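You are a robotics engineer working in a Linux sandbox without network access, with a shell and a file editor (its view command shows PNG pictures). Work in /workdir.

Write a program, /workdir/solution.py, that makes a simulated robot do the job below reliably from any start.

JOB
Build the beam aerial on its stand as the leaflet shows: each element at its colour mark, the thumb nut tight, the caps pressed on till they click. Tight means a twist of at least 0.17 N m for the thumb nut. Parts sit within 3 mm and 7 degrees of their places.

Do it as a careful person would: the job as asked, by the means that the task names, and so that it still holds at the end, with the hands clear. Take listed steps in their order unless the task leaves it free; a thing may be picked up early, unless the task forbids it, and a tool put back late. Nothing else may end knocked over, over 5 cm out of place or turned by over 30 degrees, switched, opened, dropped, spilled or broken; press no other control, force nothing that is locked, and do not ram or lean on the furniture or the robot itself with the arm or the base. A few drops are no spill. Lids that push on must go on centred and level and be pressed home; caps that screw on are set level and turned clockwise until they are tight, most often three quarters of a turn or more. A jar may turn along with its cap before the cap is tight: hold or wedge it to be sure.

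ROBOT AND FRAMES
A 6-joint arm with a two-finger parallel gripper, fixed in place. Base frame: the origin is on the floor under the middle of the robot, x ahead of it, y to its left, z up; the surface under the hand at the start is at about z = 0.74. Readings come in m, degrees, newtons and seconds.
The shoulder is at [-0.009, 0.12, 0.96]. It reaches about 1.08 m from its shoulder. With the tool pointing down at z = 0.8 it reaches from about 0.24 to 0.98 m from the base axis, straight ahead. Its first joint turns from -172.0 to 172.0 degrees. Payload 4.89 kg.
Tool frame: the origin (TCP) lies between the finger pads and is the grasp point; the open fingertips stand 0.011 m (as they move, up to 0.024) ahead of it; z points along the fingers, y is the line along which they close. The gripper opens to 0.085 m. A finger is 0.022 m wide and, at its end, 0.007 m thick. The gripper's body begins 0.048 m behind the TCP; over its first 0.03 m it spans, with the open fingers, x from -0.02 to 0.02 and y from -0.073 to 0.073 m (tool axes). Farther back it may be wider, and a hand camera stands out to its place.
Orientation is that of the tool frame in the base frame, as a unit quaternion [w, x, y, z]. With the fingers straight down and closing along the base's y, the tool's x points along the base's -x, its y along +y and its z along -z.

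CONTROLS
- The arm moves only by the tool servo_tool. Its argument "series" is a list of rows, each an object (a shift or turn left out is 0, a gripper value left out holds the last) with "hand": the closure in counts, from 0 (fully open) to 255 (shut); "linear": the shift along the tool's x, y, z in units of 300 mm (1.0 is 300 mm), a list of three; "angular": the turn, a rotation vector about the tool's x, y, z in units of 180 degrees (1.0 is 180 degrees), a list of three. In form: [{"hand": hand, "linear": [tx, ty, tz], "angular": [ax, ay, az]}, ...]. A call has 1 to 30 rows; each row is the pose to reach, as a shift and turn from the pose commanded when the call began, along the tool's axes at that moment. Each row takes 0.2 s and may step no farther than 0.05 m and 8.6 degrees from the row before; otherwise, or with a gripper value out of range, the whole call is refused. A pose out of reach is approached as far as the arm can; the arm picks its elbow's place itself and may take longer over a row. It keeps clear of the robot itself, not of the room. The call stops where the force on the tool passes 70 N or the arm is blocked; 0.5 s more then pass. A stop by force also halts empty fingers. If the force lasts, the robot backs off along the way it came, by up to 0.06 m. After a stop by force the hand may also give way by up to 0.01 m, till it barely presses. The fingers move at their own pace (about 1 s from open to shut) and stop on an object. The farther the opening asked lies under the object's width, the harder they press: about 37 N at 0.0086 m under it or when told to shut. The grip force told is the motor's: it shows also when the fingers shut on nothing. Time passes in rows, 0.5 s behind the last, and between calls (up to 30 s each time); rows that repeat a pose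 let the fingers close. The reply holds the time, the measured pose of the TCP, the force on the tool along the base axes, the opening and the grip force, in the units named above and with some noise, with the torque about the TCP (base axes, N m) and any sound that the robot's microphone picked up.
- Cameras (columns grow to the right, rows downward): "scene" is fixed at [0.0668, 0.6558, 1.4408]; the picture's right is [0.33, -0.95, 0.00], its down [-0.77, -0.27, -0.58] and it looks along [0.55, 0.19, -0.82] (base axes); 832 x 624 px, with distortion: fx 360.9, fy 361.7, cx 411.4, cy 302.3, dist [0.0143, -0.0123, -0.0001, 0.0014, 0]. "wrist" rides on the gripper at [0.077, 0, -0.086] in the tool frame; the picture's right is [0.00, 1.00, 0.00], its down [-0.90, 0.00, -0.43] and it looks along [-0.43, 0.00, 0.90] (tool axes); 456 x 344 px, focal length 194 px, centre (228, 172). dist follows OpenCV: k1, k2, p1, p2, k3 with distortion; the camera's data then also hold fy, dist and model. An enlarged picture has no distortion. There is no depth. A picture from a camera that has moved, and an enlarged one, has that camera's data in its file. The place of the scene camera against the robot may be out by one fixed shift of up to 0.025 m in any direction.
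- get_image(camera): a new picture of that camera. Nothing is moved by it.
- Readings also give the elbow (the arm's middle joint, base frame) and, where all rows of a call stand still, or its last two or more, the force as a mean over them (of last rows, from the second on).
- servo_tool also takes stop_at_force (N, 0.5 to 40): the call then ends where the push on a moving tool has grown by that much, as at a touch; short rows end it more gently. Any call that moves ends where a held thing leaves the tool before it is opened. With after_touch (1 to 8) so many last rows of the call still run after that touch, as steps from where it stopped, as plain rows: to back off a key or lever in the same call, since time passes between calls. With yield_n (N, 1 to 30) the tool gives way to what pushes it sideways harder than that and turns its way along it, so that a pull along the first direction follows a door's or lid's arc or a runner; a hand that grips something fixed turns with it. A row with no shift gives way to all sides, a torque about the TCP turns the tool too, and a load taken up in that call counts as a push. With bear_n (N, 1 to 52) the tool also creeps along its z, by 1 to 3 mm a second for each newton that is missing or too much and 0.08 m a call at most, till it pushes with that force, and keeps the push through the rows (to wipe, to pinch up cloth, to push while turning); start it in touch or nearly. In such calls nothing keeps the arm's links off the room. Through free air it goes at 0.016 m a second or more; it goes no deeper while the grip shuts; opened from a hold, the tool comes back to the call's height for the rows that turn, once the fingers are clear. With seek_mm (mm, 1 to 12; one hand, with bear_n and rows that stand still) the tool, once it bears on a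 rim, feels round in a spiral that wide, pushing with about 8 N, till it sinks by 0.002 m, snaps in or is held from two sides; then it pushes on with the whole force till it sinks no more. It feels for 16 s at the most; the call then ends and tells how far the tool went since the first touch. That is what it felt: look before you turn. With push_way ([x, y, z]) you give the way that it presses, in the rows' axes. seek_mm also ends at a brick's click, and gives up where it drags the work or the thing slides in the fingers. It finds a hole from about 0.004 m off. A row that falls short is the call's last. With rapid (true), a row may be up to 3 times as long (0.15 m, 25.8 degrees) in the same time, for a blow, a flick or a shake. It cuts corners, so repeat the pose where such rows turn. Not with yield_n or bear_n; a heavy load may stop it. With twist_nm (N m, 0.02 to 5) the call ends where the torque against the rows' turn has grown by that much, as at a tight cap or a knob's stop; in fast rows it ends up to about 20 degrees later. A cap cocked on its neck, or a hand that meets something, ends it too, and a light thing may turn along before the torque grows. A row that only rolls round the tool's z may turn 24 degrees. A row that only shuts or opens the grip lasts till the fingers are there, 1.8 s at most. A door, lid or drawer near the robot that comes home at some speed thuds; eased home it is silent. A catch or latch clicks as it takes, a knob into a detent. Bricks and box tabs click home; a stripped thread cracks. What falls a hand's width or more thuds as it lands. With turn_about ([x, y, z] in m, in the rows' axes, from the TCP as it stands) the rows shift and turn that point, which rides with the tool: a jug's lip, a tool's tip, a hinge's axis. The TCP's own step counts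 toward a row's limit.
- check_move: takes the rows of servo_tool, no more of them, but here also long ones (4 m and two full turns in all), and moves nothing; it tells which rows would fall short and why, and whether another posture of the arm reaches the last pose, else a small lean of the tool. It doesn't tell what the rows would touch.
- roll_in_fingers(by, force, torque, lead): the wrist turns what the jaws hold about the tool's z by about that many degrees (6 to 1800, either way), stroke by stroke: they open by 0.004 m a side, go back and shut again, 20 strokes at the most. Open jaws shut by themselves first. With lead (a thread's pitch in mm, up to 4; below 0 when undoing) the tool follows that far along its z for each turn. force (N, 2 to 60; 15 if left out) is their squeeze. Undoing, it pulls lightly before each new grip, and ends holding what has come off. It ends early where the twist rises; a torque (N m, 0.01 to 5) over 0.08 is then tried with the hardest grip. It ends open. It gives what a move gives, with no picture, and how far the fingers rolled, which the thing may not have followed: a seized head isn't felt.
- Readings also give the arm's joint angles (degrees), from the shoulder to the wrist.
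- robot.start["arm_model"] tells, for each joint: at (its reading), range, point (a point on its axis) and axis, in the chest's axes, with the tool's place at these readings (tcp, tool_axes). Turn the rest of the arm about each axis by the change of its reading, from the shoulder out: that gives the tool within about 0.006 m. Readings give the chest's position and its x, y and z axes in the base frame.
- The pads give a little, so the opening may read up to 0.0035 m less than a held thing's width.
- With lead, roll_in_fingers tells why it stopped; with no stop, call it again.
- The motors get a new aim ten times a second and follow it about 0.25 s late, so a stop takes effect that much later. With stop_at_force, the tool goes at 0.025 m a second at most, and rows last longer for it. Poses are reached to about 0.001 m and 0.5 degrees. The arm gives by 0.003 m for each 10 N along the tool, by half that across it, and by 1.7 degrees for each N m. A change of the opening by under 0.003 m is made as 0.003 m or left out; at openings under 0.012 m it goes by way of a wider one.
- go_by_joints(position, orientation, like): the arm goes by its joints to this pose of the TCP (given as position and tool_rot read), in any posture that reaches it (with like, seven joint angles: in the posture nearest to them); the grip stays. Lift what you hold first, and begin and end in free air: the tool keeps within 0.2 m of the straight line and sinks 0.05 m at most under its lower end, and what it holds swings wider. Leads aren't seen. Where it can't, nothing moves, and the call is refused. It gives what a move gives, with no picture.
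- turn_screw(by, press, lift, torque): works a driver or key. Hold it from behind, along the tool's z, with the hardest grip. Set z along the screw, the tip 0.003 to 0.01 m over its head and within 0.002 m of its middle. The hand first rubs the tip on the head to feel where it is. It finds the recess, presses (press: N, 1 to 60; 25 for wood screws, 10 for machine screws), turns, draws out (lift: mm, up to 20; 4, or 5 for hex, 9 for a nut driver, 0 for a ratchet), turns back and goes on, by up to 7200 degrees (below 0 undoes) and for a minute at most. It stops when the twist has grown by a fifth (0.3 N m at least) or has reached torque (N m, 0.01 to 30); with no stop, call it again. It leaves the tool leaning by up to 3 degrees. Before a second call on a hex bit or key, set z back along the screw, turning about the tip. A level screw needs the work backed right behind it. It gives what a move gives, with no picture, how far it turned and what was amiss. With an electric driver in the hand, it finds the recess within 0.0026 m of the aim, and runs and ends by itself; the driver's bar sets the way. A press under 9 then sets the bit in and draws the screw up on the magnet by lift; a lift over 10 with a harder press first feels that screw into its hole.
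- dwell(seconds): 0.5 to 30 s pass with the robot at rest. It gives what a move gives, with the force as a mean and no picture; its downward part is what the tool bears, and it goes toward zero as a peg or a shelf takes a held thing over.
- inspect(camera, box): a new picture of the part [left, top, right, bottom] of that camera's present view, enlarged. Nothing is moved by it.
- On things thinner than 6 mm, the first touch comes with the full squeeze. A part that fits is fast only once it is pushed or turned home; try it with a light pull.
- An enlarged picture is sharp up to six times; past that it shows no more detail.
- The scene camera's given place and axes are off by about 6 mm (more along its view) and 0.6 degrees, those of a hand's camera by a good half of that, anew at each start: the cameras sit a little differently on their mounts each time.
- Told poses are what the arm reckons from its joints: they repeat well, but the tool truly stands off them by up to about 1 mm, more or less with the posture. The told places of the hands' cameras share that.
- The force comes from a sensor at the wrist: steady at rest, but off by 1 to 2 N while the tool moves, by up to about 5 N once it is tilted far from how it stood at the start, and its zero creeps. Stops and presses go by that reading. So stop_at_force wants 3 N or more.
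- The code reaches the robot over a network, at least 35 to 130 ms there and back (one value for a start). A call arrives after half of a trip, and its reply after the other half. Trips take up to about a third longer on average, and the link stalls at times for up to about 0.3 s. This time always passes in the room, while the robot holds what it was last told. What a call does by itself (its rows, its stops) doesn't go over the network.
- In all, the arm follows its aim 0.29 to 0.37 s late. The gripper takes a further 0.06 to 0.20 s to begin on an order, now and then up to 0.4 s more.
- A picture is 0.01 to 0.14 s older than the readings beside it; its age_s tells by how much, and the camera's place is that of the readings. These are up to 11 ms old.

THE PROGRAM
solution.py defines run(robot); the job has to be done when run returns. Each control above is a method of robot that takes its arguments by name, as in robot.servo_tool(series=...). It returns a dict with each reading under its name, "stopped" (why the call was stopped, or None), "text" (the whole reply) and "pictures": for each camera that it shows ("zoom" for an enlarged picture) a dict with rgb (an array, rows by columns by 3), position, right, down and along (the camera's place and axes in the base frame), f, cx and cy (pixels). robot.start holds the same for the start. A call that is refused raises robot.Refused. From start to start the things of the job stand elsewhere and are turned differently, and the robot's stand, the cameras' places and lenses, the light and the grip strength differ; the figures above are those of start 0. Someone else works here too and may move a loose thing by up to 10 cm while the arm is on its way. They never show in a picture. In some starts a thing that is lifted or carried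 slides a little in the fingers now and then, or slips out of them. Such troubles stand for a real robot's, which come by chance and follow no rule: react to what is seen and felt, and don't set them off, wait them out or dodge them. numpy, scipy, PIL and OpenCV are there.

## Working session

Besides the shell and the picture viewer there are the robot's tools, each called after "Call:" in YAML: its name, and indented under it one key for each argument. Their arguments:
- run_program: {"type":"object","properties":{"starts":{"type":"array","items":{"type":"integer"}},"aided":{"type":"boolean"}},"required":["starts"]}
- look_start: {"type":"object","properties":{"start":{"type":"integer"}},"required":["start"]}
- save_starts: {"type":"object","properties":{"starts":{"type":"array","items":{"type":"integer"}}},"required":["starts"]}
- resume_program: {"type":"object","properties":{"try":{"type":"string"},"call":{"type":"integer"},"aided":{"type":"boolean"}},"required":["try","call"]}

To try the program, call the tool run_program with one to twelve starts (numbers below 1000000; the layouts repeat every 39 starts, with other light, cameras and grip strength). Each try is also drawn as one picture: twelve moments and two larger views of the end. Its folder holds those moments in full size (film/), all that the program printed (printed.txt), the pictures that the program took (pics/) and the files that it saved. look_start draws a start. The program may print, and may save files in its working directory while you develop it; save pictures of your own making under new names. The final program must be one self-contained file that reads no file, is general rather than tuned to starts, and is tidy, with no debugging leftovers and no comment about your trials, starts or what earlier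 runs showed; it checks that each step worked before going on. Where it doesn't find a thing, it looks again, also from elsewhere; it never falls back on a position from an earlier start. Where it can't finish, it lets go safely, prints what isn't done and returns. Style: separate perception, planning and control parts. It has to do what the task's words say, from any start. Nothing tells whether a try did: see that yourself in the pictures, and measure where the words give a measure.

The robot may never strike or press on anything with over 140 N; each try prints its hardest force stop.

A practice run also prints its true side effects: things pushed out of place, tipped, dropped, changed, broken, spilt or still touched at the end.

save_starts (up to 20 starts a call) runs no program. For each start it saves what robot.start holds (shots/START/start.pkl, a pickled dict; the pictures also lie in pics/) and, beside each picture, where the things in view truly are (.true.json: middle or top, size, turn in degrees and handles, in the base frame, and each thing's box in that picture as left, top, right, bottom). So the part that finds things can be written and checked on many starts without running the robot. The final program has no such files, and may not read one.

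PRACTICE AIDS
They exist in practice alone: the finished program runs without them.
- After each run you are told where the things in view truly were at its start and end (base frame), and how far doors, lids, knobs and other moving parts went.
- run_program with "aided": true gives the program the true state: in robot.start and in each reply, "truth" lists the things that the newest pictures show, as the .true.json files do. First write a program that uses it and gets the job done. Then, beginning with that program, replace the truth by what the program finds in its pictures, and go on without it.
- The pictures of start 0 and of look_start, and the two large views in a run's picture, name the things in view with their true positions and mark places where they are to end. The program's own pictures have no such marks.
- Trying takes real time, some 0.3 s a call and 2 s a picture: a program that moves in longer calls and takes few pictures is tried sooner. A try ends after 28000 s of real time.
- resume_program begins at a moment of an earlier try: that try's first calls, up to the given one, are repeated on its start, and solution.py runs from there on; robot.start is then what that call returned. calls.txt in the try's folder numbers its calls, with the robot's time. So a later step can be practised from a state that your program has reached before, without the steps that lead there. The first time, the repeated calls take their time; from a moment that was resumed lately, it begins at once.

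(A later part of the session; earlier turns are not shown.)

View /workdir/w/v.png

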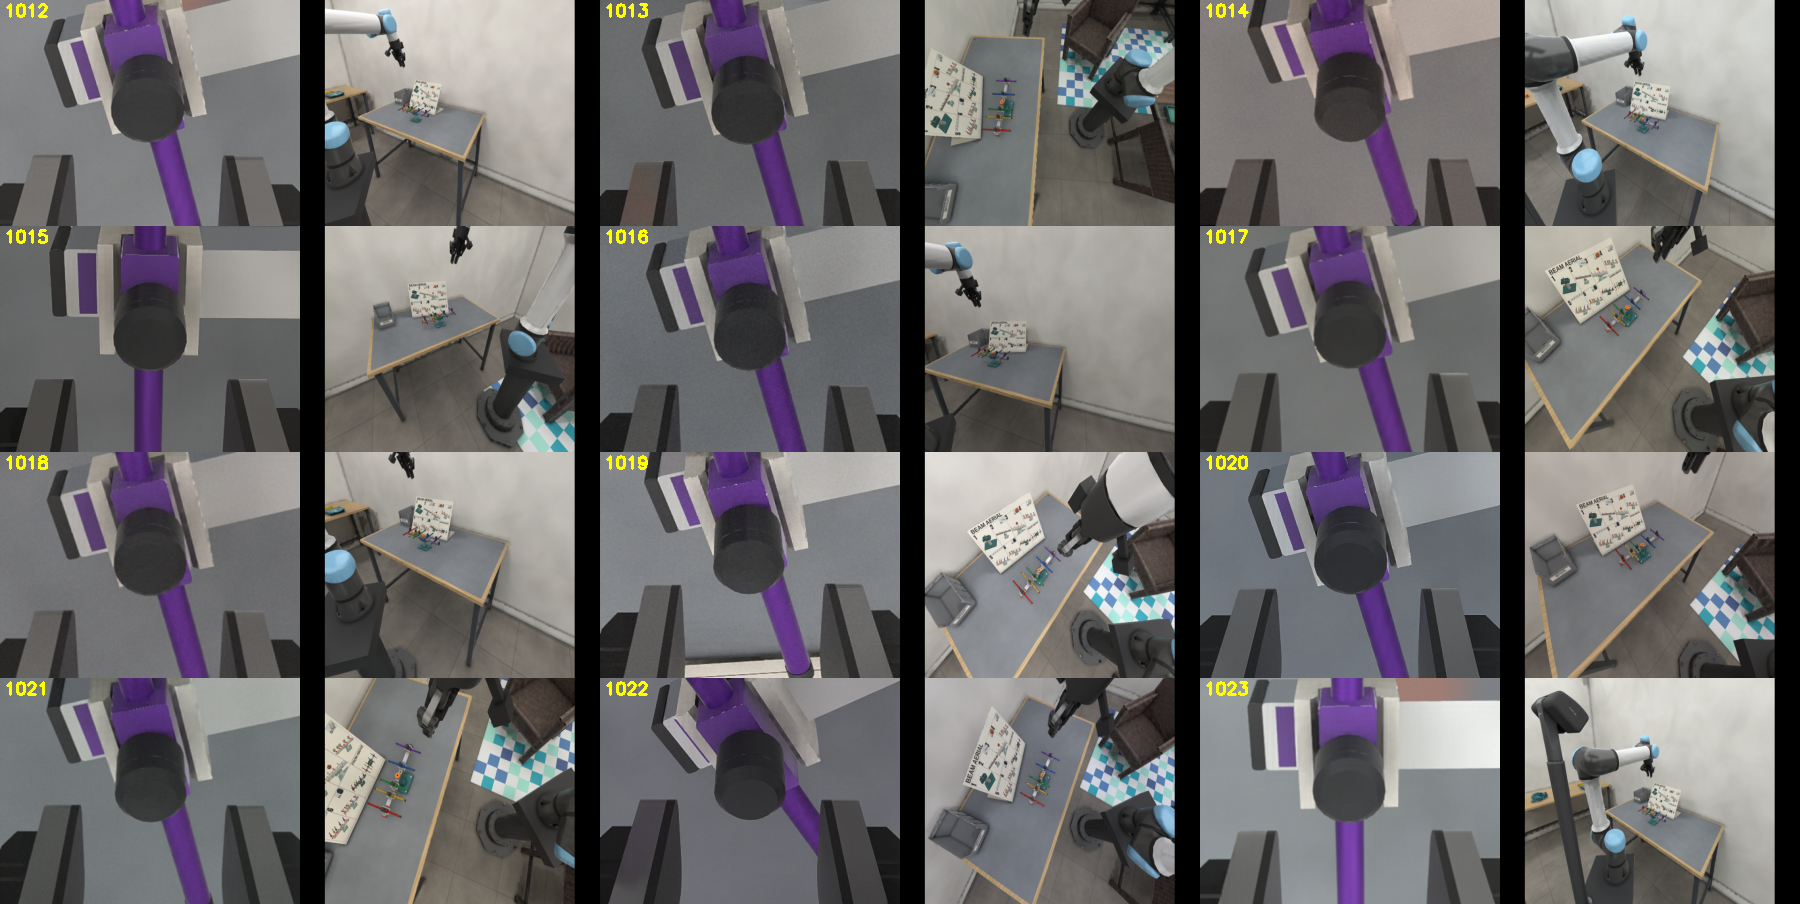

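Call:
run_program:
  starts: [1024,1025,1026,1027,1028,1029,1030,1031,1032,1033,1034,1035]

```text
start 1024: the program ran to its end; ended at 1451 s after 646 calls; force stops 0; side effects: none; picture: runs/037_start1024/film.png
truly, at the start (base frame, m): aerial boom middle [0.373, 0.486, 0.764], turned -48.0 degrees; element saddle middle [0.621, 0.312, 0.75], turned -131.0 degrees; red element middle [0.234, 0.766, 0.747], turned -43.0 degrees; element saddle middle [0.805, 0.216, 0.75], turned -44.0 degrees; gold element middle [0.193, 0.949, 0.747], turned -59.0 degrees; element saddle middle [0.895, 0.331, 0.75], turned 28.0 degrees; green element middle [0.37, 0.662, 0.747], turned -24.0 degrees; element saddle middle [0.521, 0.475, 0.75], turned 69.0 degrees; blue element middle [0.116, 0.74, 0.747], turned -40.0 degrees; element saddle middle [0.556, 0.57, 0.75], turned -143.0 degrees; purple element middle [0.312, 0.736, 0.747], turned -50.0 degrees; thumb nut middle [0.512, 0.294, 0.747], turned -40.0 degrees; keeper cap middle [0.627, 0.503, 0.748], turned -70.0 degrees; keeper cap middle [0.633, 0.444, 0.748], turned 145.0 degrees; keeper cap middle [0.767, 0.492, 0.748], turned 66.0 degrees; keeper cap middle [0.661, 0.352, 0.748], turned 28.0 degrees
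truly, at the end (base frame, m): aerial boom middle [0.451, 0.56, 0.828], turned -45.0 degrees; element saddle middle [0.396, 0.615, 0.826], turned -45.0 degrees; red element middle [0.35, 0.661, 0.835], turned -45.0 degrees; element saddle middle [0.49, 0.522, 0.826], turned 135.0 degrees; gold element middle [0.396, 0.615, 0.835], turned -45.0 degrees; element saddle middle [0.552, 0.46, 0.826], turned -45.0 degrees; green element middle [0.426, 0.585, 0.835], turned -45.0 degrees; element saddle middle [0.426, 0.585, 0.826], turned 135.0 degrees; blue element middle [0.489, 0.521, 0.835], turned -45.0 degrees; element saddle middle [0.35, 0.661, 0.826], turned -44.0 degrees; purple element middle [0.552, 0.46, 0.835], turned -45.0 degrees; thumb nut middle [0.456, 0.555, 0.831], turned -161.0 degrees; keeper cap middle [0.552, 0.46, 0.851], turned -85.0 degrees; keeper cap middle [0.35, 0.661, 0.851], turned 67.0 degrees; keeper cap middle [0.426, 0.585, 0.851], turned 66.0 degrees; keeper cap middle [0.396, 0.616, 0.851], turned 12.0 degrees
boom: the part slipped out of the fingers; trying again
saddle on pin 5: the part slipped out of the fingers; trying again
gold element on pin 2: the part slipped out of the fingers; trying again
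gold element on pin 2: the part slipped out of the fingers; trying again
The aerial is built.

start 1025: the program ran to its end; ended at 997 s after 472 calls; force stops 0; side effects: none; picture: runs/037_start1025/film.png
truly, at the start (base frame, m): aerial boom middle [0.409, 0.372, 0.764], turned -45.0 degrees; element saddle middle [0.499, 0.64, 0.75], turned 83.0 degrees; red element middle [0.231, 0.828, 0.747], turned -45.0 degrees; element saddle middle [0.571, 0.334, 0.75], turned 71.0 degrees; gold element middle [0.108, 0.965, 0.747], turned 133.0 degrees; element saddle middle [0.717, 0.598, 0.75], turned -114.0 degrees; green element middle [0.279, 0.608, 0.747], turned 162.0 degrees; element saddle middle [0.557, 0.554, 0.75], turned 17.0 degrees; blue element middle [0.113, 0.814, 0.747], turned 168.0 degrees; element saddle middle [0.598, 0.464, 0.75], turned 52.0 degrees; purple element middle [0.25, 0.793, 0.747], turned -52.0 degrees; thumb nut middle [0.418, 0.481, 0.747], turned 12.0 degrees; keeper cap middle [0.589, 0.518, 0.748], turned -9.0 degrees; keeper cap middle [0.729, 0.416, 0.748], turned -8.0 degrees; keeper cap middle [0.731, 0.47, 0.748], turned 30.0 degrees; keeper cap middle [0.651, 0.252, 0.748], turned 87.0 degrees
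truly, at the end (base frame, m): aerial boom middle [0.415, 0.595, 0.828], turned -45.0 degrees; element saddle middle [0.314, 0.696, 0.826], turned 135.0 degrees; red element middle [0.314, 0.696, 0.835], turned -45.0 degrees; element saddle middle [0.516, 0.495, 0.826], turned 135.0 degrees; gold element middle [0.36, 0.651, 0.835], turned 135.0 degrees; element saddle middle [0.454, 0.557, 0.826], turned -45.0 degrees; green element middle [0.39, 0.619, 0.835], turned 135.0 degrees; element saddle middle [0.36, 0.651, 0.826], turned -45.0 degrees; blue element middle [0.454, 0.557, 0.835], turned 134.0 degrees; element saddle middle [0.391, 0.62, 0.826], turned 135.0 degrees; purple element middle [0.516, 0.495, 0.835], turned -45.0 degrees; thumb nut middle [0.421, 0.59, 0.831], turned -21.0 degrees; keeper cap middle [0.314, 0.696, 0.851], turned -118.0 degrees; keeper cap middle [0.454, 0.557, 0.851], turned -2.0 degrees; keeper cap middle [0.391, 0.62, 0.851], turned 14.0 degrees; keeper cap middle [0.516, 0.495, 0.851], turned 73.0 degrees
The aerial is built.

start 1026: the program ran to its end; ended at 1102 s after 509 calls; force stops 0; side effects: none; picture: runs/037_start1026/film.png
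truly, at the start (base frame, m): aerial boom middle [0.391, 0.586, 0.764], turned 129.0 degrees; element saddle middle [0.633, 0.702, 0.75], turned -35.0 degrees; red element middle [0.384, 0.879, 0.747], turned -43.0 degrees; element saddle middle [0.598, 0.366, 0.75], turned -115.0 degrees; gold element middle [0.212, 0.965, 0.747], turned -74.0 degrees; element saddle middle [0.736, 0.287, 0.75], turned 56.0 degrees; green element middle [0.447, 0.712, 0.747], turned -75.0 degrees; element saddle middle [0.764, 0.556, 0.75], turned -13.0 degrees; blue element middle [0.233, 0.763, 0.747], turned -58.0 degrees; element saddle middle [0.637, 0.529, 0.75], turned 153.0 degrees; purple element middle [0.419, 0.832, 0.747], turned -38.0 degrees; thumb nut middle [0.673, 0.408, 0.747], turned 56.0 degrees; keeper cap middle [0.753, 0.502, 0.748], turned 157.0 degrees; keeper cap middle [0.742, 0.393, 0.748], turned 3.0 degrees; keeper cap middle [0.953, 0.481, 0.748], turned 146.0 degrees; keeper cap middle [0.884, 0.459, 0.748], turned -30.0 degrees
truly, at the end (base frame, m): aerial boom middle [0.557, 0.595, 0.828], turned -45.0 degrees; element saddle middle [0.456, 0.696, 0.826], turned -45.0 degrees; red element middle [0.456, 0.696, 0.835], turned 135.0 degrees; element saddle middle [0.532, 0.62, 0.826], turned -45.0 degrees; gold element middle [0.502, 0.65, 0.835], turned -44.0 degrees; element saddle middle [0.596, 0.556, 0.826], turned 135.0 degrees; green element middle [0.532, 0.62, 0.835], turned -44.0 degrees; element saddle middle [0.502, 0.65, 0.826], turned -44.0 degrees; blue element middle [0.596, 0.556, 0.835], turned 135.0 degrees; element saddle middle [0.657, 0.495, 0.826], turned 136.0 degrees; purple element middle [0.657, 0.495, 0.835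], turned -44.0 degrees; thumb nut middle [0.562, 0.591, 0.831], turned 100.0 degrees; keeper cap middle [0.456, 0.696, 0.851], turned 68.0 degrees; keeper cap middle [0.502, 0.65, 0.851], turned 2.0 degrees; keeper cap middle [0.658, 0.495, 0.851], turned 73.0 degrees; keeper cap middle [0.596, 0.556, 0.851], turned -46.0 degrees
The aerial is built.

start 1027: the program ran to its end; ended at 1078 s after 493 calls; force stops 0; side effects: none; picture: runs/037_start1027/film.png
truly, at the start (base frame, m): aerial boom middle [0.37, 0.445, 0.764], turned -40.0 degrees; element saddle middle [0.613, 0.505, 0.75], turned -34.0 degrees; red element middle [0.27, 0.741, 0.747], turned -46.0 degrees; element saddle middle [0.63, 0.18, 0.75], turned 155.0 degrees; gold element middle [0.148, 0.829, 0.747], turned -18.0 degrees; element saddle middle [0.559, 0.461, 0.75], turned -11.0 degrees; green element middle [0.441, 0.69, 0.747], turned -130.0 degrees; element saddle middle [0.801, 0.213, 0.75], turned -56.0 degrees; blue element middle [0.303, 0.854, 0.747], turned -46.0 degrees; element saddle middle [0.576, 0.287, 0.75], turned 72.0 degrees; purple element middle [0.375, 0.61, 0.747], turned -71.0 degrees; thumb nut middle [0.566, 0.197, 0.747], turned -121.0 degrees; keeper cap middle [0.64, 0.382, 0.748], turned -34.0 degrees; keeper cap middle [0.865, 0.461, 0.748], turned -9.0 degrees; keeper cap middle [0.7, 0.251, 0.748], turned -51.0 degrees; keeper cap middle [0.755, 0.367, 0.748], turned 44.0 degrees
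truly, at the end (base frame, m): aerial boom middle [0.487, 0.525, 0.828], turned -45.0 degrees; element saddle middle [0.386, 0.626, 0.826], turned -45.0 degrees; red element middle [0.386, 0.626, 0.835], turned -45.0 degrees; element saddle middle [0.526, 0.486, 0.826], turned 135.0 degrees; gold element middle [0.432, 0.58, 0.835], turned -45.0 degrees; element saddle middle [0.462, 0.549, 0.826], turned 136.0 degrees; green element middle [0.463, 0.55, 0.835], turned 135.0 degrees; element saddle middle [0.587, 0.425, 0.826], turned -45.0 degrees; blue element middle [0.525, 0.486, 0.835], turned -46.0 degrees; element saddle middle [0.432, 0.58, 0.826], turned 135.0 degrees; purple element middle [0.586, 0.424, 0.835], turned -45.0 degrees; thumb nut middle [0.491, 0.52, 0.831], turned -64.0 degrees; keeper cap middle [0.386, 0.626, 0.851], turned -92.0 degrees; keeper cap middle [0.587, 0.424, 0.851], turned -12.0 degrees; keeper cap middle [0.525, 0.486, 0.851], turned -62.0 degrees; keeper cap middle [0.462, 0.55, 0.851], turned 44.0 degrees
The aerial is built.

start 1028: the program ran to its end; ended at 1067 s after 476 calls; force stops 0; side effects: none; picture: runs/037_start1028/film.png
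truly, at the start (base frame, m): aerial boom middle [0.528, 0.258, 0.764], turned 136.0 degrees; element saddle middle [0.704, 0.468, 0.75], turned -22.0 degrees; red element middle [0.322, 0.731, 0.747], turned -47.0 degrees; element saddle middle [0.746, 0.386, 0.75], turned -56.0 degrees; gold element middle [0.221, 0.835, 0.747], turned 167.0 degrees; element saddle middle [0.681, 0.274, 0.75], turned -83.0 degrees; green element middle [0.407, 0.636, 0.747], turned 100.0 degrees; element saddle middle [0.918, 0.14, 0.75], turned 168.0 degrees; blue element middle [0.359, 0.851, 0.747], turned -45.0 degrees; element saddle middle [0.671, 0.381, 0.75], turned -34.0 degrees; purple element middle [0.363, 0.701, 0.747], turned -47.0 degrees; thumb nut middle [0.555, 0.392, 0.747], turned 122.0 degrees; keeper cap middle [0.641, 0.333, 0.748], turned -71.0 degrees; keeper cap middle [0.796, 0.339, 0.748], turned -136.0 degrees; keeper cap middle [0.906, 0.338, 0.748], turned -56.0 degrees; keeper cap middle [0.769, 0.264, 0.748], turned -155.0 degrees
truly, at the end (base frame, m): aerial boom middle [0.557, 0.525, 0.828], turned -45.0 degrees; element saddle middle [0.596, 0.486, 0.826], turned -45.0 degrees; red element middle [0.457, 0.627, 0.835], turned -46.0 degrees; element saddle middle [0.457, 0.627, 0.826], turned -46.0 degrees; gold element middle [0.503, 0.58, 0.835], turned 135.0 degrees; element saddle middle [0.503, 0.58, 0.826], turned -45.0 degrees; green element middle [0.533, 0.55, 0.835], turned 135.0 degrees; element saddle middle [0.657, 0.424, 0.826], turned 135.0 degrees; blue element middle [0.596, 0.486, 0.835], turned -45.0 degrees; element saddle middle [0.533, 0.55, 0.826], turned -45.0 degrees; purple element middle [0.656, 0.424, 0.835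], turned -45.0 degrees; thumb nut middle [0.562, 0.52, 0.831], turned -16.0 degrees; keeper cap middle [0.457, 0.627, 0.851], turned -143.0 degrees; keeper cap middle [0.533, 0.55, 0.851], turned -137.0 degrees; keeper cap middle [0.657, 0.424, 0.851], turned -57.0 degrees; keeper cap middle [0.596, 0.486, 0.851], turned -170.0 degrees
saddle on pin 1: the fingers didn't get round the saddle; trying again
The aerial is built.

start 1029: the program ran to its end; ended at 1007 s after 469 calls; force stops 0; side effects: none; picture: runs/037_start1029/film.png
truly, at the start (base frame, m): aerial boom middle [0.476, 0.624, 0.764], turned 136.0 degrees; element saddle middle [0.841, 0.489, 0.75], turned -19.0 degrees; red element middle [0.27, 0.798, 0.747], turned -44.0 degrees; element saddle middle [0.36, 0.452, 0.75], turned -179.0 degrees; gold element middle [0.076, 0.789, 0.747], turned -46.0 degrees; element saddle middle [0.445, 0.381, 0.75], turned -137.0 degrees; green element middle [0.316, 0.619, 0.747], turned -4.0 degrees; element saddle middle [0.798, 0.425, 0.75], turned 134.0 degrees; blue element middle [0.208, 0.825, 0.747], turned -39.0 degrees; element saddle middle [0.815, 0.241, 0.75], turned 128.0 degrees; purple element middle [0.273, 0.714, 0.747], turned -37.0 degrees; thumb nut middle [0.647, 0.242, 0.747], turned 85.0 degrees; keeper cap middle [0.54, 0.447, 0.748], turned 32.0 degrees; keeper cap middle [0.734, 0.448, 0.748], turned -73.0 degrees; keeper cap middle [0.621, 0.29, 0.748], turned -117.0 degrees; keeper cap middle [0.786, 0.288, 0.748], turned 172.0 degrees
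truly, at the end (base frame, m): aerial boom middle [0.451, 0.56, 0.828], turned -45.0 degrees; element saddle middle [0.49, 0.521, 0.826], turned -44.0 degrees; red element middle [0.349, 0.661, 0.835], turned -44.0 degrees; element saddle middle [0.349, 0.661, 0.826], turned -44.0 degrees; gold element middle [0.395, 0.615, 0.835], turned -45.0 degrees; element saddle middle [0.395, 0.615, 0.826], turned 135.0 degrees; green element middle [0.426, 0.584, 0.835], turned -45.0 degrees; element saddle middle [0.426, 0.584, 0.826], turned -45.0 degrees; blue element middle [0.49, 0.521, 0.835], turned -43.0 degrees; element saddle middle [0.551, 0.46, 0.826], turned 135.0 degrees; purple element middle [0.552, 0.46, 0.835], turned -45.0 degrees; thumb nut middle [0.456, 0.555, 0.831], turned 148.0 degrees; keeper cap middle [0.49, 0.521, 0.851], turned 2.0 degrees; keeper cap middle [0.395, 0.615, 0.851], turned -88.0 degrees; keeper cap middle [0.426, 0.585, 0.851], turned -118.0 degrees; keeper cap middle [0.552, 0.46, 0.851], turned 158.0 degrees
The aerial is built.

start 1030: the program ran to its end; ended at 1101 s after 489 calls; force stops 0; side effects: none; picture: runs/037_start1030/film.png
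truly, at the start (base frame, m): aerial boom middle [0.365, 0.419, 0.764], turned -36.0 degrees; element saddle middle [0.51, 0.407, 0.75], turned -79.0 degrees; red element middle [0.191, 0.672, 0.747], turned -47.0 degrees; element saddle middle [0.702, 0.302, 0.75], turned -162.0 degrees; gold element middle [0.193, 0.793, 0.747], turned -48.0 degrees; element saddle middle [0.663, 0.245, 0.75], turned -12.0 degrees; green element middle [0.369, 0.632, 0.747], turned -61.0 degrees; element saddle middle [0.589, 0.485, 0.75], turned -48.0 degrees; blue element middle [0.339, 0.836, 0.747], turned -46.0 degrees; element saddle middle [0.674, 0.141, 0.75], turned 57.0 degrees; purple element middle [0.299, 0.641, 0.747], turned 138.0 degrees; thumb nut middle [0.609, 0.333, 0.747], turned 177.0 degrees; keeper cap middle [0.681, 0.47, 0.748], turned -13.0 degrees; keeper cap middle [0.775, 0.326, 0.748], turned -122.0 degrees; keeper cap middle [0.728, 0.375, 0.748], turned -149.0 degrees; keeper cap middle [0.919, 0.333, 0.748], turned 55.0 degrees
truly, at the end (base frame, m): aerial boom middle [0.486, 0.525, 0.828], turned -45.0 degrees; element saddle middle [0.525, 0.486, 0.826], turned -45.0 degrees; red element middle [0.386, 0.626, 0.835], turned -45.0 degrees; element saddle middle [0.432, 0.579, 0.826], turned -45.0 degrees; gold element middle [0.432, 0.579, 0.835], turned -45.0 degrees; element saddle middle [0.462, 0.549, 0.826], turned -45.0 degrees; green element middle [0.462, 0.549, 0.835], turned -46.0 degrees; element saddle middle [0.386, 0.626, 0.826], turned -45.0 degrees; blue element middle [0.525, 0.486, 0.835], turned -45.0 degrees; element saddle middle [0.587, 0.425, 0.826], turned -45.0 degrees; purple element middle [0.587, 0.424,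 0.835], turned 135.0 degrees; thumb nut middle [0.491, 0.52, 0.831], turned -125.0 degrees; keeper cap middle [0.385, 0.626, 0.851], turned -12.0 degrees; keeper cap middle [0.462, 0.549, 0.851], turned -125.0 degrees; keeper cap middle [0.431, 0.58, 0.851], turned -148.0 degrees; keeper cap middle [0.587, 0.424, 0.851], turned 55.0 degrees
The aerial is built.

start 1031: the program ran to its end; ended at 1004 s after 476 calls; force stops 0; side effects: none; picture: runs/037_start1031/film.png
truly, at the start (base frame, m): aerial boom middle [0.481, 0.536, 0.764], turned 144.0 degrees; element saddle middle [0.422, 0.345, 0.75], turned 123.0 degrees; red element middle [0.231, 0.706, 0.747], turned -52.0 degrees; element saddle middle [0.645, 0.387, 0.75], turned -34.0 degrees; gold element middle [0.156, 0.852, 0.747], turned -27.0 degrees; element saddle middle [0.516, 0.325, 0.75], turned 111.0 degrees; green element middle [0.327, 0.502, 0.747], turned -15.0 degrees; element saddle middle [0.622, 0.263, 0.75], turned 56.0 degrees; blue element middle [0.141, 0.747, 0.747], turned -48.0 degrees; element saddle middle [0.746, 0.086, 0.75], turned -39.0 degrees; purple element middle [0.234, 0.607, 0.747], turned -65.0 degrees; thumb nut middle [0.47, 0.245, 0.747], turned 154.0 degrees; keeper cap middle [0.705, 0.524, 0.748], turned 15.0 degrees; keeper cap middle [0.814, 0.395, 0.748], turned 20.0 degrees; keeper cap middle [0.702, 0.18, 0.748], turned -90.0 degrees; keeper cap middle [0.789, 0.324, 0.748], turned 82.0 degrees
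truly, at the end (base frame, m): aerial boom middle [0.451, 0.49, 0.828], turned -45.0 degrees; element saddle middle [0.426, 0.514, 0.826], turned 135.0 degrees; red element middle [0.35, 0.592, 0.835], turned -45.0 degrees; element saddle middle [0.396, 0.545, 0.826], turned -45.0 degrees; gold element middle [0.396, 0.545, 0.835], turned -45.0 degrees; element saddle middle [0.35, 0.591, 0.826], turned 135.0 degrees; green element middle [0.427, 0.514, 0.835], turned -46.0 degrees; element saddle middle [0.489, 0.45, 0.826], turned 135.0 degrees; blue element middle [0.49, 0.451, 0.835], turned -45.0 degrees; element saddle middle [0.551, 0.389, 0.826], turned -45.0 degrees; purple element middle [0.551, 0.389, 0.835], turned -45.0 degrees; thumb nut middle [0.456, 0.484, 0.831], turned -159.0 degrees; keeper cap middle [0.35, 0.591, 0.851], turned 30.0 degrees; keeper cap middle [0.426, 0.515, 0.851], turned 19.0 degrees; keeper cap middle [0.551, 0.389, 0.851], turned -94.0 degrees; keeper cap middle [0.489, 0.451, 0.851], turned 69.0 degrees
saddle on pin 1: the saddle isn't where it was; trying again
The aerial is built.

start 1032: the program ran to its end; ended at 1101 s after 514 calls; force stops 0; side effects: none; picture: runs/037_start1032/film.png
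truly, at the start (base frame, m): aerial boom middle [0.382, 0.476, 0.764], turned -47.0 degrees; element saddle middle [0.591, 0.573, 0.75], turned 31.0 degrees; red element middle [0.228, 0.9, 0.747], turned -34.0 degrees; element saddle middle [0.366, 0.604, 0.75], turned 118.0 degrees; gold element middle [0.205, 0.986, 0.747], turned -67.0 degrees; element saddle middle [0.467, 0.451, 0.75], turned -135.0 degrees; green element middle [0.275, 0.664, 0.747], turned -42.0 degrees; element saddle middle [0.513, 0.294, 0.75], turned -33.0 degrees; blue element middle [0.116, 0.72, 0.747], turned 60.0 degrees; element saddle middle [0.381, 0.546, 0.75], turned 139.0 degrees; purple element middle [0.286, 0.891, 0.747], turned -46.0 degrees; thumb nut middle [0.509, 0.558, 0.747], turned -4.0 degrees; keeper cap middle [0.599, 0.631, 0.748], turned 34.0 degrees; keeper cap middle [0.806, 0.476, 0.748], turned -7.0 degrees; keeper cap middle [0.665, 0.401, 0.748], turned 155.0 degrees; keeper cap middle [0.667, 0.281, 0.748], turned 81.0 degrees
truly, at the end (base frame, m): aerial boom middle [0.451, 0.631, 0.828], turned -45.0 degrees; element saddle middle [0.49, 0.593, 0.826], turned -44.0 degrees; red element middle [0.349, 0.731, 0.835], turned -45.0 degrees; element saddle middle [0.349, 0.731, 0.826], turned 135.0 degrees; gold element middle [0.395, 0.685, 0.835], turned -45.0 degrees; element saddle middle [0.425, 0.656, 0.826], turned -44.0 degrees; green element middle [0.425, 0.656, 0.835], turned -44.0 degrees; element saddle middle [0.552, 0.531, 0.826], turned -45.0 degrees; blue element middle [0.489, 0.592, 0.835], turned -44.0 degrees; element saddle middle [0.396, 0.686, 0.826], turned 135.0 degrees; purple element middle [0.551, 0.531, 0.835],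 turned -45.0 degrees; thumb nut middle [0.456, 0.626, 0.831], turned 81.0 degrees; keeper cap middle [0.349, 0.731, 0.851], turned 55.0 degrees; keeper cap middle [0.426, 0.655, 0.851], turned -22.0 degrees; keeper cap middle [0.395, 0.686, 0.851], turned 153.0 degrees; keeper cap middle [0.49, 0.592, 0.851], turned 88.0 degrees
The aerial is built.

start 1033: the program ran to its end; ended at 990 s after 472 calls; force stops 0; side effects: none; picture: runs/037_start1033/film.png
truly, at the start (base frame, m): aerial boom middle [0.468, 0.448, 0.764], turned 140.0 degrees; element saddle middle [0.77, 0.312, 0.75], turned 70.0 degrees; red element middle [0.322, 0.815, 0.747], turned -41.0 degrees; element saddle middle [0.689, 0.383, 0.75], turned 79.0 degrees; gold element middle [0.229, 0.871, 0.747], turned -178.0 degrees; element saddle middle [0.663, 0.581, 0.75], turned 73.0 degrees; green element middle [0.492, 0.695, 0.747], turned -6.0 degrees; element saddle middle [0.72, 0.207, 0.75], turned -100.0 degrees; blue element middle [0.145, 0.714, 0.747], turned -153.0 degrees; element saddle middle [0.941, 0.257, 0.75], turned -122.0 degrees; purple element middle [0.411, 0.777, 0.747], turned -47.0 degrees; thumb nut middle [0.68, 0.521, 0.747], turned 158.0 degrees; keeper cap middle [0.727, 0.492, 0.748], turned 96.0 degrees; keeper cap middle [0.833, 0.467, 0.748], turned 35.0 degrees; keeper cap middle [0.893, 0.442, 0.748], turned 13.0 degrees; keeper cap middle [0.899, 0.389, 0.748], turned 157.0 degrees
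truly, at the end (base frame, m): aerial boom middle [0.522, 0.56, 0.828], turned -45.0 degrees; element saddle middle [0.497, 0.585, 0.826], turned -45.0 degrees; red element middle [0.422, 0.662, 0.835], turned -45.0 degrees; element saddle middle [0.468, 0.615, 0.826], turned 135.0 degrees; gold element middle [0.467, 0.615, 0.835], turned 135.0 degrees; element saddle middle [0.421, 0.662, 0.826], turned 135.0 degrees; green element middle [0.497, 0.585, 0.835], turned -45.0 degrees; element saddle middle [0.561, 0.521, 0.826], turned -45.0 degrees; blue element middle [0.561, 0.521, 0.835], turned 135.0 degrees; element saddle middle [0.623, 0.46, 0.826], turned 135.0 degrees; purple element middle [0.622, 0.459, 0.835], turned -45.0 degrees; thumb nut middle [0.527, 0.555, 0.831], turned 135.0 degrees; keeper cap middle [0.421, 0.661, 0.851], turned 90.0 degrees; keeper cap middle [0.498, 0.585, 0.851], turned 36.0 degrees; keeper cap middle [0.561, 0.521, 0.851], turned -7.0 degrees; keeper cap middle [0.623, 0.459, 0.851], turned 163.0 degrees
thumb nut: the part slipped out of the fingers; trying again
The aerial is built.

start 1034: the program ran to its end; ended at 1040 s after 488 calls; force stops 0; side effects: none; picture: runs/037_start1034/film.png
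truly, at the start (base frame, m): aerial boom middle [0.413, 0.36, 0.764], turned -74.0 degrees; element saddle middle [0.615, 0.189, 0.75], turned 56.0 degrees; red element middle [0.239, 0.705, 0.747], turned -42.0 degrees; element saddle middle [0.541, 0.443, 0.75], turned -30.0 degrees; gold element middle [0.092, 0.721, 0.747], turned -93.0 degrees; element saddle middle [0.747, 0.135, 0.75], turned -131.0 degrees; green element middle [0.364, 0.603, 0.747], turned -53.0 degrees; element saddle middle [0.949, 0.278, 0.75], turned -24.0 degrees; blue element middle [0.225, 0.816, 0.747], turned 104.0 degrees; element saddle middle [0.663, 0.282, 0.75], turned 61.0 degrees; purple element middle [0.271, 0.603, 0.747], turned -60.0 degrees; thumb nut middle [0.579, 0.148, 0.747], turned -85.0 degrees; keeper cap middle [0.754, 0.472, 0.748], turned 33.0 degrees; keeper cap middle [0.707, 0.374, 0.748], turned -101.0 degrees; keeper cap middle [0.749, 0.262, 0.748], turned -61.0 degrees; keeper cap middle [0.782, 0.293, 0.748], turned 112.0 degrees
truly, at the end (base frame, m): aerial boom middle [0.451, 0.49, 0.828], turned -45.0 degrees; element saddle middle [0.426, 0.515, 0.826], turned -46.0 degrees; red element middle [0.351, 0.591, 0.835], turned -45.0 degrees; element saddle middle [0.351, 0.592, 0.826], turned -45.0 degrees; gold element middle [0.396, 0.546, 0.835], turned -45.0 degrees; element saddle middle [0.489, 0.451, 0.826], turned -45.0 degrees; green element middle [0.426, 0.515, 0.835], turned -46.0 degrees; element saddle middle [0.55, 0.389, 0.826], turned -45.0 degrees; blue element middle [0.489, 0.451, 0.835], turned 135.0 degrees; element saddle middle [0.396, 0.545, 0.826], turned 135.0 degrees; purple element middle [0.55, 0.389, 0.835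], turned -46.0 degrees; thumb nut middle [0.456, 0.484, 0.831], turned 151.0 degrees; keeper cap middle [0.396, 0.545, 0.851], turned 35.0 degrees; keeper cap middle [0.35, 0.592, 0.851], turned -101.0 degrees; keeper cap middle [0.426, 0.515, 0.851], turned -59.0 degrees; keeper cap middle [0.49, 0.451, 0.851], turned 96.0 degrees
The aerial is built.

start 1035: the program ran to its end; ended at 1129 s after 504 calls; force stops 0; side effects: none; picture: runs/037_start1035/film.png
truly, at the start (base frame, m): aerial boom middle [0.36, 0.508, 0.764], turned 143.0 degrees; element saddle middle [0.728, 0.266, 0.75], turned 96.0 degrees; red element middle [0.336, 0.749, 0.747], turned -42.0 degrees; element saddle middle [0.75, 0.348, 0.75], turned -53.0 degrees; gold element middle [0.218, 0.88, 0.747], turned -97.0 degrees; element saddle middle [0.58, 0.325, 0.75], turned 26.0 degrees; green element middle [0.433, 0.638, 0.747], turned -7.0 degrees; element saddle middle [0.627, 0.44, 0.75], turned -24.0 degrees; blue element middle [0.242, 0.729, 0.747], turned -45.0 degrees; element saddle middle [0.816, 0.505, 0.75], turned -57.0 degrees; purple element middle [0.364, 0.679, 0.747], turned -46.0 degrees; thumb nut middle [0.693, 0.366, 0.747], turned 154.0 degrees; keeper cap middle [0.67, 0.317, 0.748], turned 147.0 degrees; keeper cap middle [0.761, 0.424, 0.748], turned -30.0 degrees; keeper cap middle [0.913, 0.314, 0.748], turned 159.0 degrees; keeper cap middle [0.937, 0.229, 0.748], turned -67.0 degrees
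truly, at the end (base frame, m): aerial boom middle [0.557, 0.525, 0.828], turned -45.0 degrees; element saddle middle [0.596, 0.486, 0.826], turned 135.0 degrees; red element middle [0.456, 0.625, 0.835], turned -45.0 degrees; element saddle middle [0.502, 0.58, 0.826], turned 135.0 degrees; gold element middle [0.502, 0.58, 0.835], turned -45.0 degrees; element saddle middle [0.456, 0.625, 0.826], turned 135.0 degrees; green element middle [0.533, 0.55, 0.835], turned -46.0 degrees; element saddle middle [0.658, 0.425, 0.826], turned -45.0 degrees; blue element middle [0.596, 0.486, 0.835], turned -45.0 degrees; element saddle middle [0.532, 0.549, 0.826], turned 135.0 degrees; purple element middle [0.657, 0.425, 0.835], turned -45.0 degrees; thumb nut middle [0.562, 0.52, 0.831], turned 175.0 degrees; keeper cap middle [0.502, 0.58, 0.851], turned 146.0 degrees; keeper cap middle [0.456, 0.626, 0.851], turned 75.0 degrees; keeper cap middle [0.596, 0.486, 0.851], turned 144.0 degrees; keeper cap middle [0.658, 0.425, 0.851], turned -64.0 degrees
The aerial is built.
```

```bash
cd /workdir; sed -n 1,32p solution.py; grep -nE "open\(|pickle|truth|trace|TODO|print\(" solution.py
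```

```text
"""Builds the beam aerial on its stand: boom, thumb nut, saddles, elements at their colour marks, caps.

Perception fits the kit's shapes to pictures of the hand's camera, which it first calibrates on the stand.
Planning picks grasps, places and paths that keep clear of all that has been seen. Control moves the arm
and the jaws. The job, at the end of this file, fills one seat after another and checks each by touch and sight.
"""

import contextlib
import functools
import heapq
import itertools
from dataclasses import dataclass, field, replace

import cv2
import numpy as np
from scipy import ndimage
from scipy.optimize import least_squares
from scipy.spatial import ConvexHull
from scipy.spatial.transform import Rotation

MM = 1e-3
X, Y, Z = np.eye(3)


# =============================================================================
# Geometry: poses are 4 x 4 matrices, lengths metres, angles degrees
# =============================================================================

def pose(position=(0, 0, 0), rotation=None):
    matrix = np.eye(4)
    matrix[:3, 3] = position
    if rotation is not None:
2204:                print(f"{seat}: {setback}; trying again")
2228:        print(f"Stopping: {reason}.")
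2231:    print("Not done: " + ", ".join(undone) if undone else "The aerial is built.")
```

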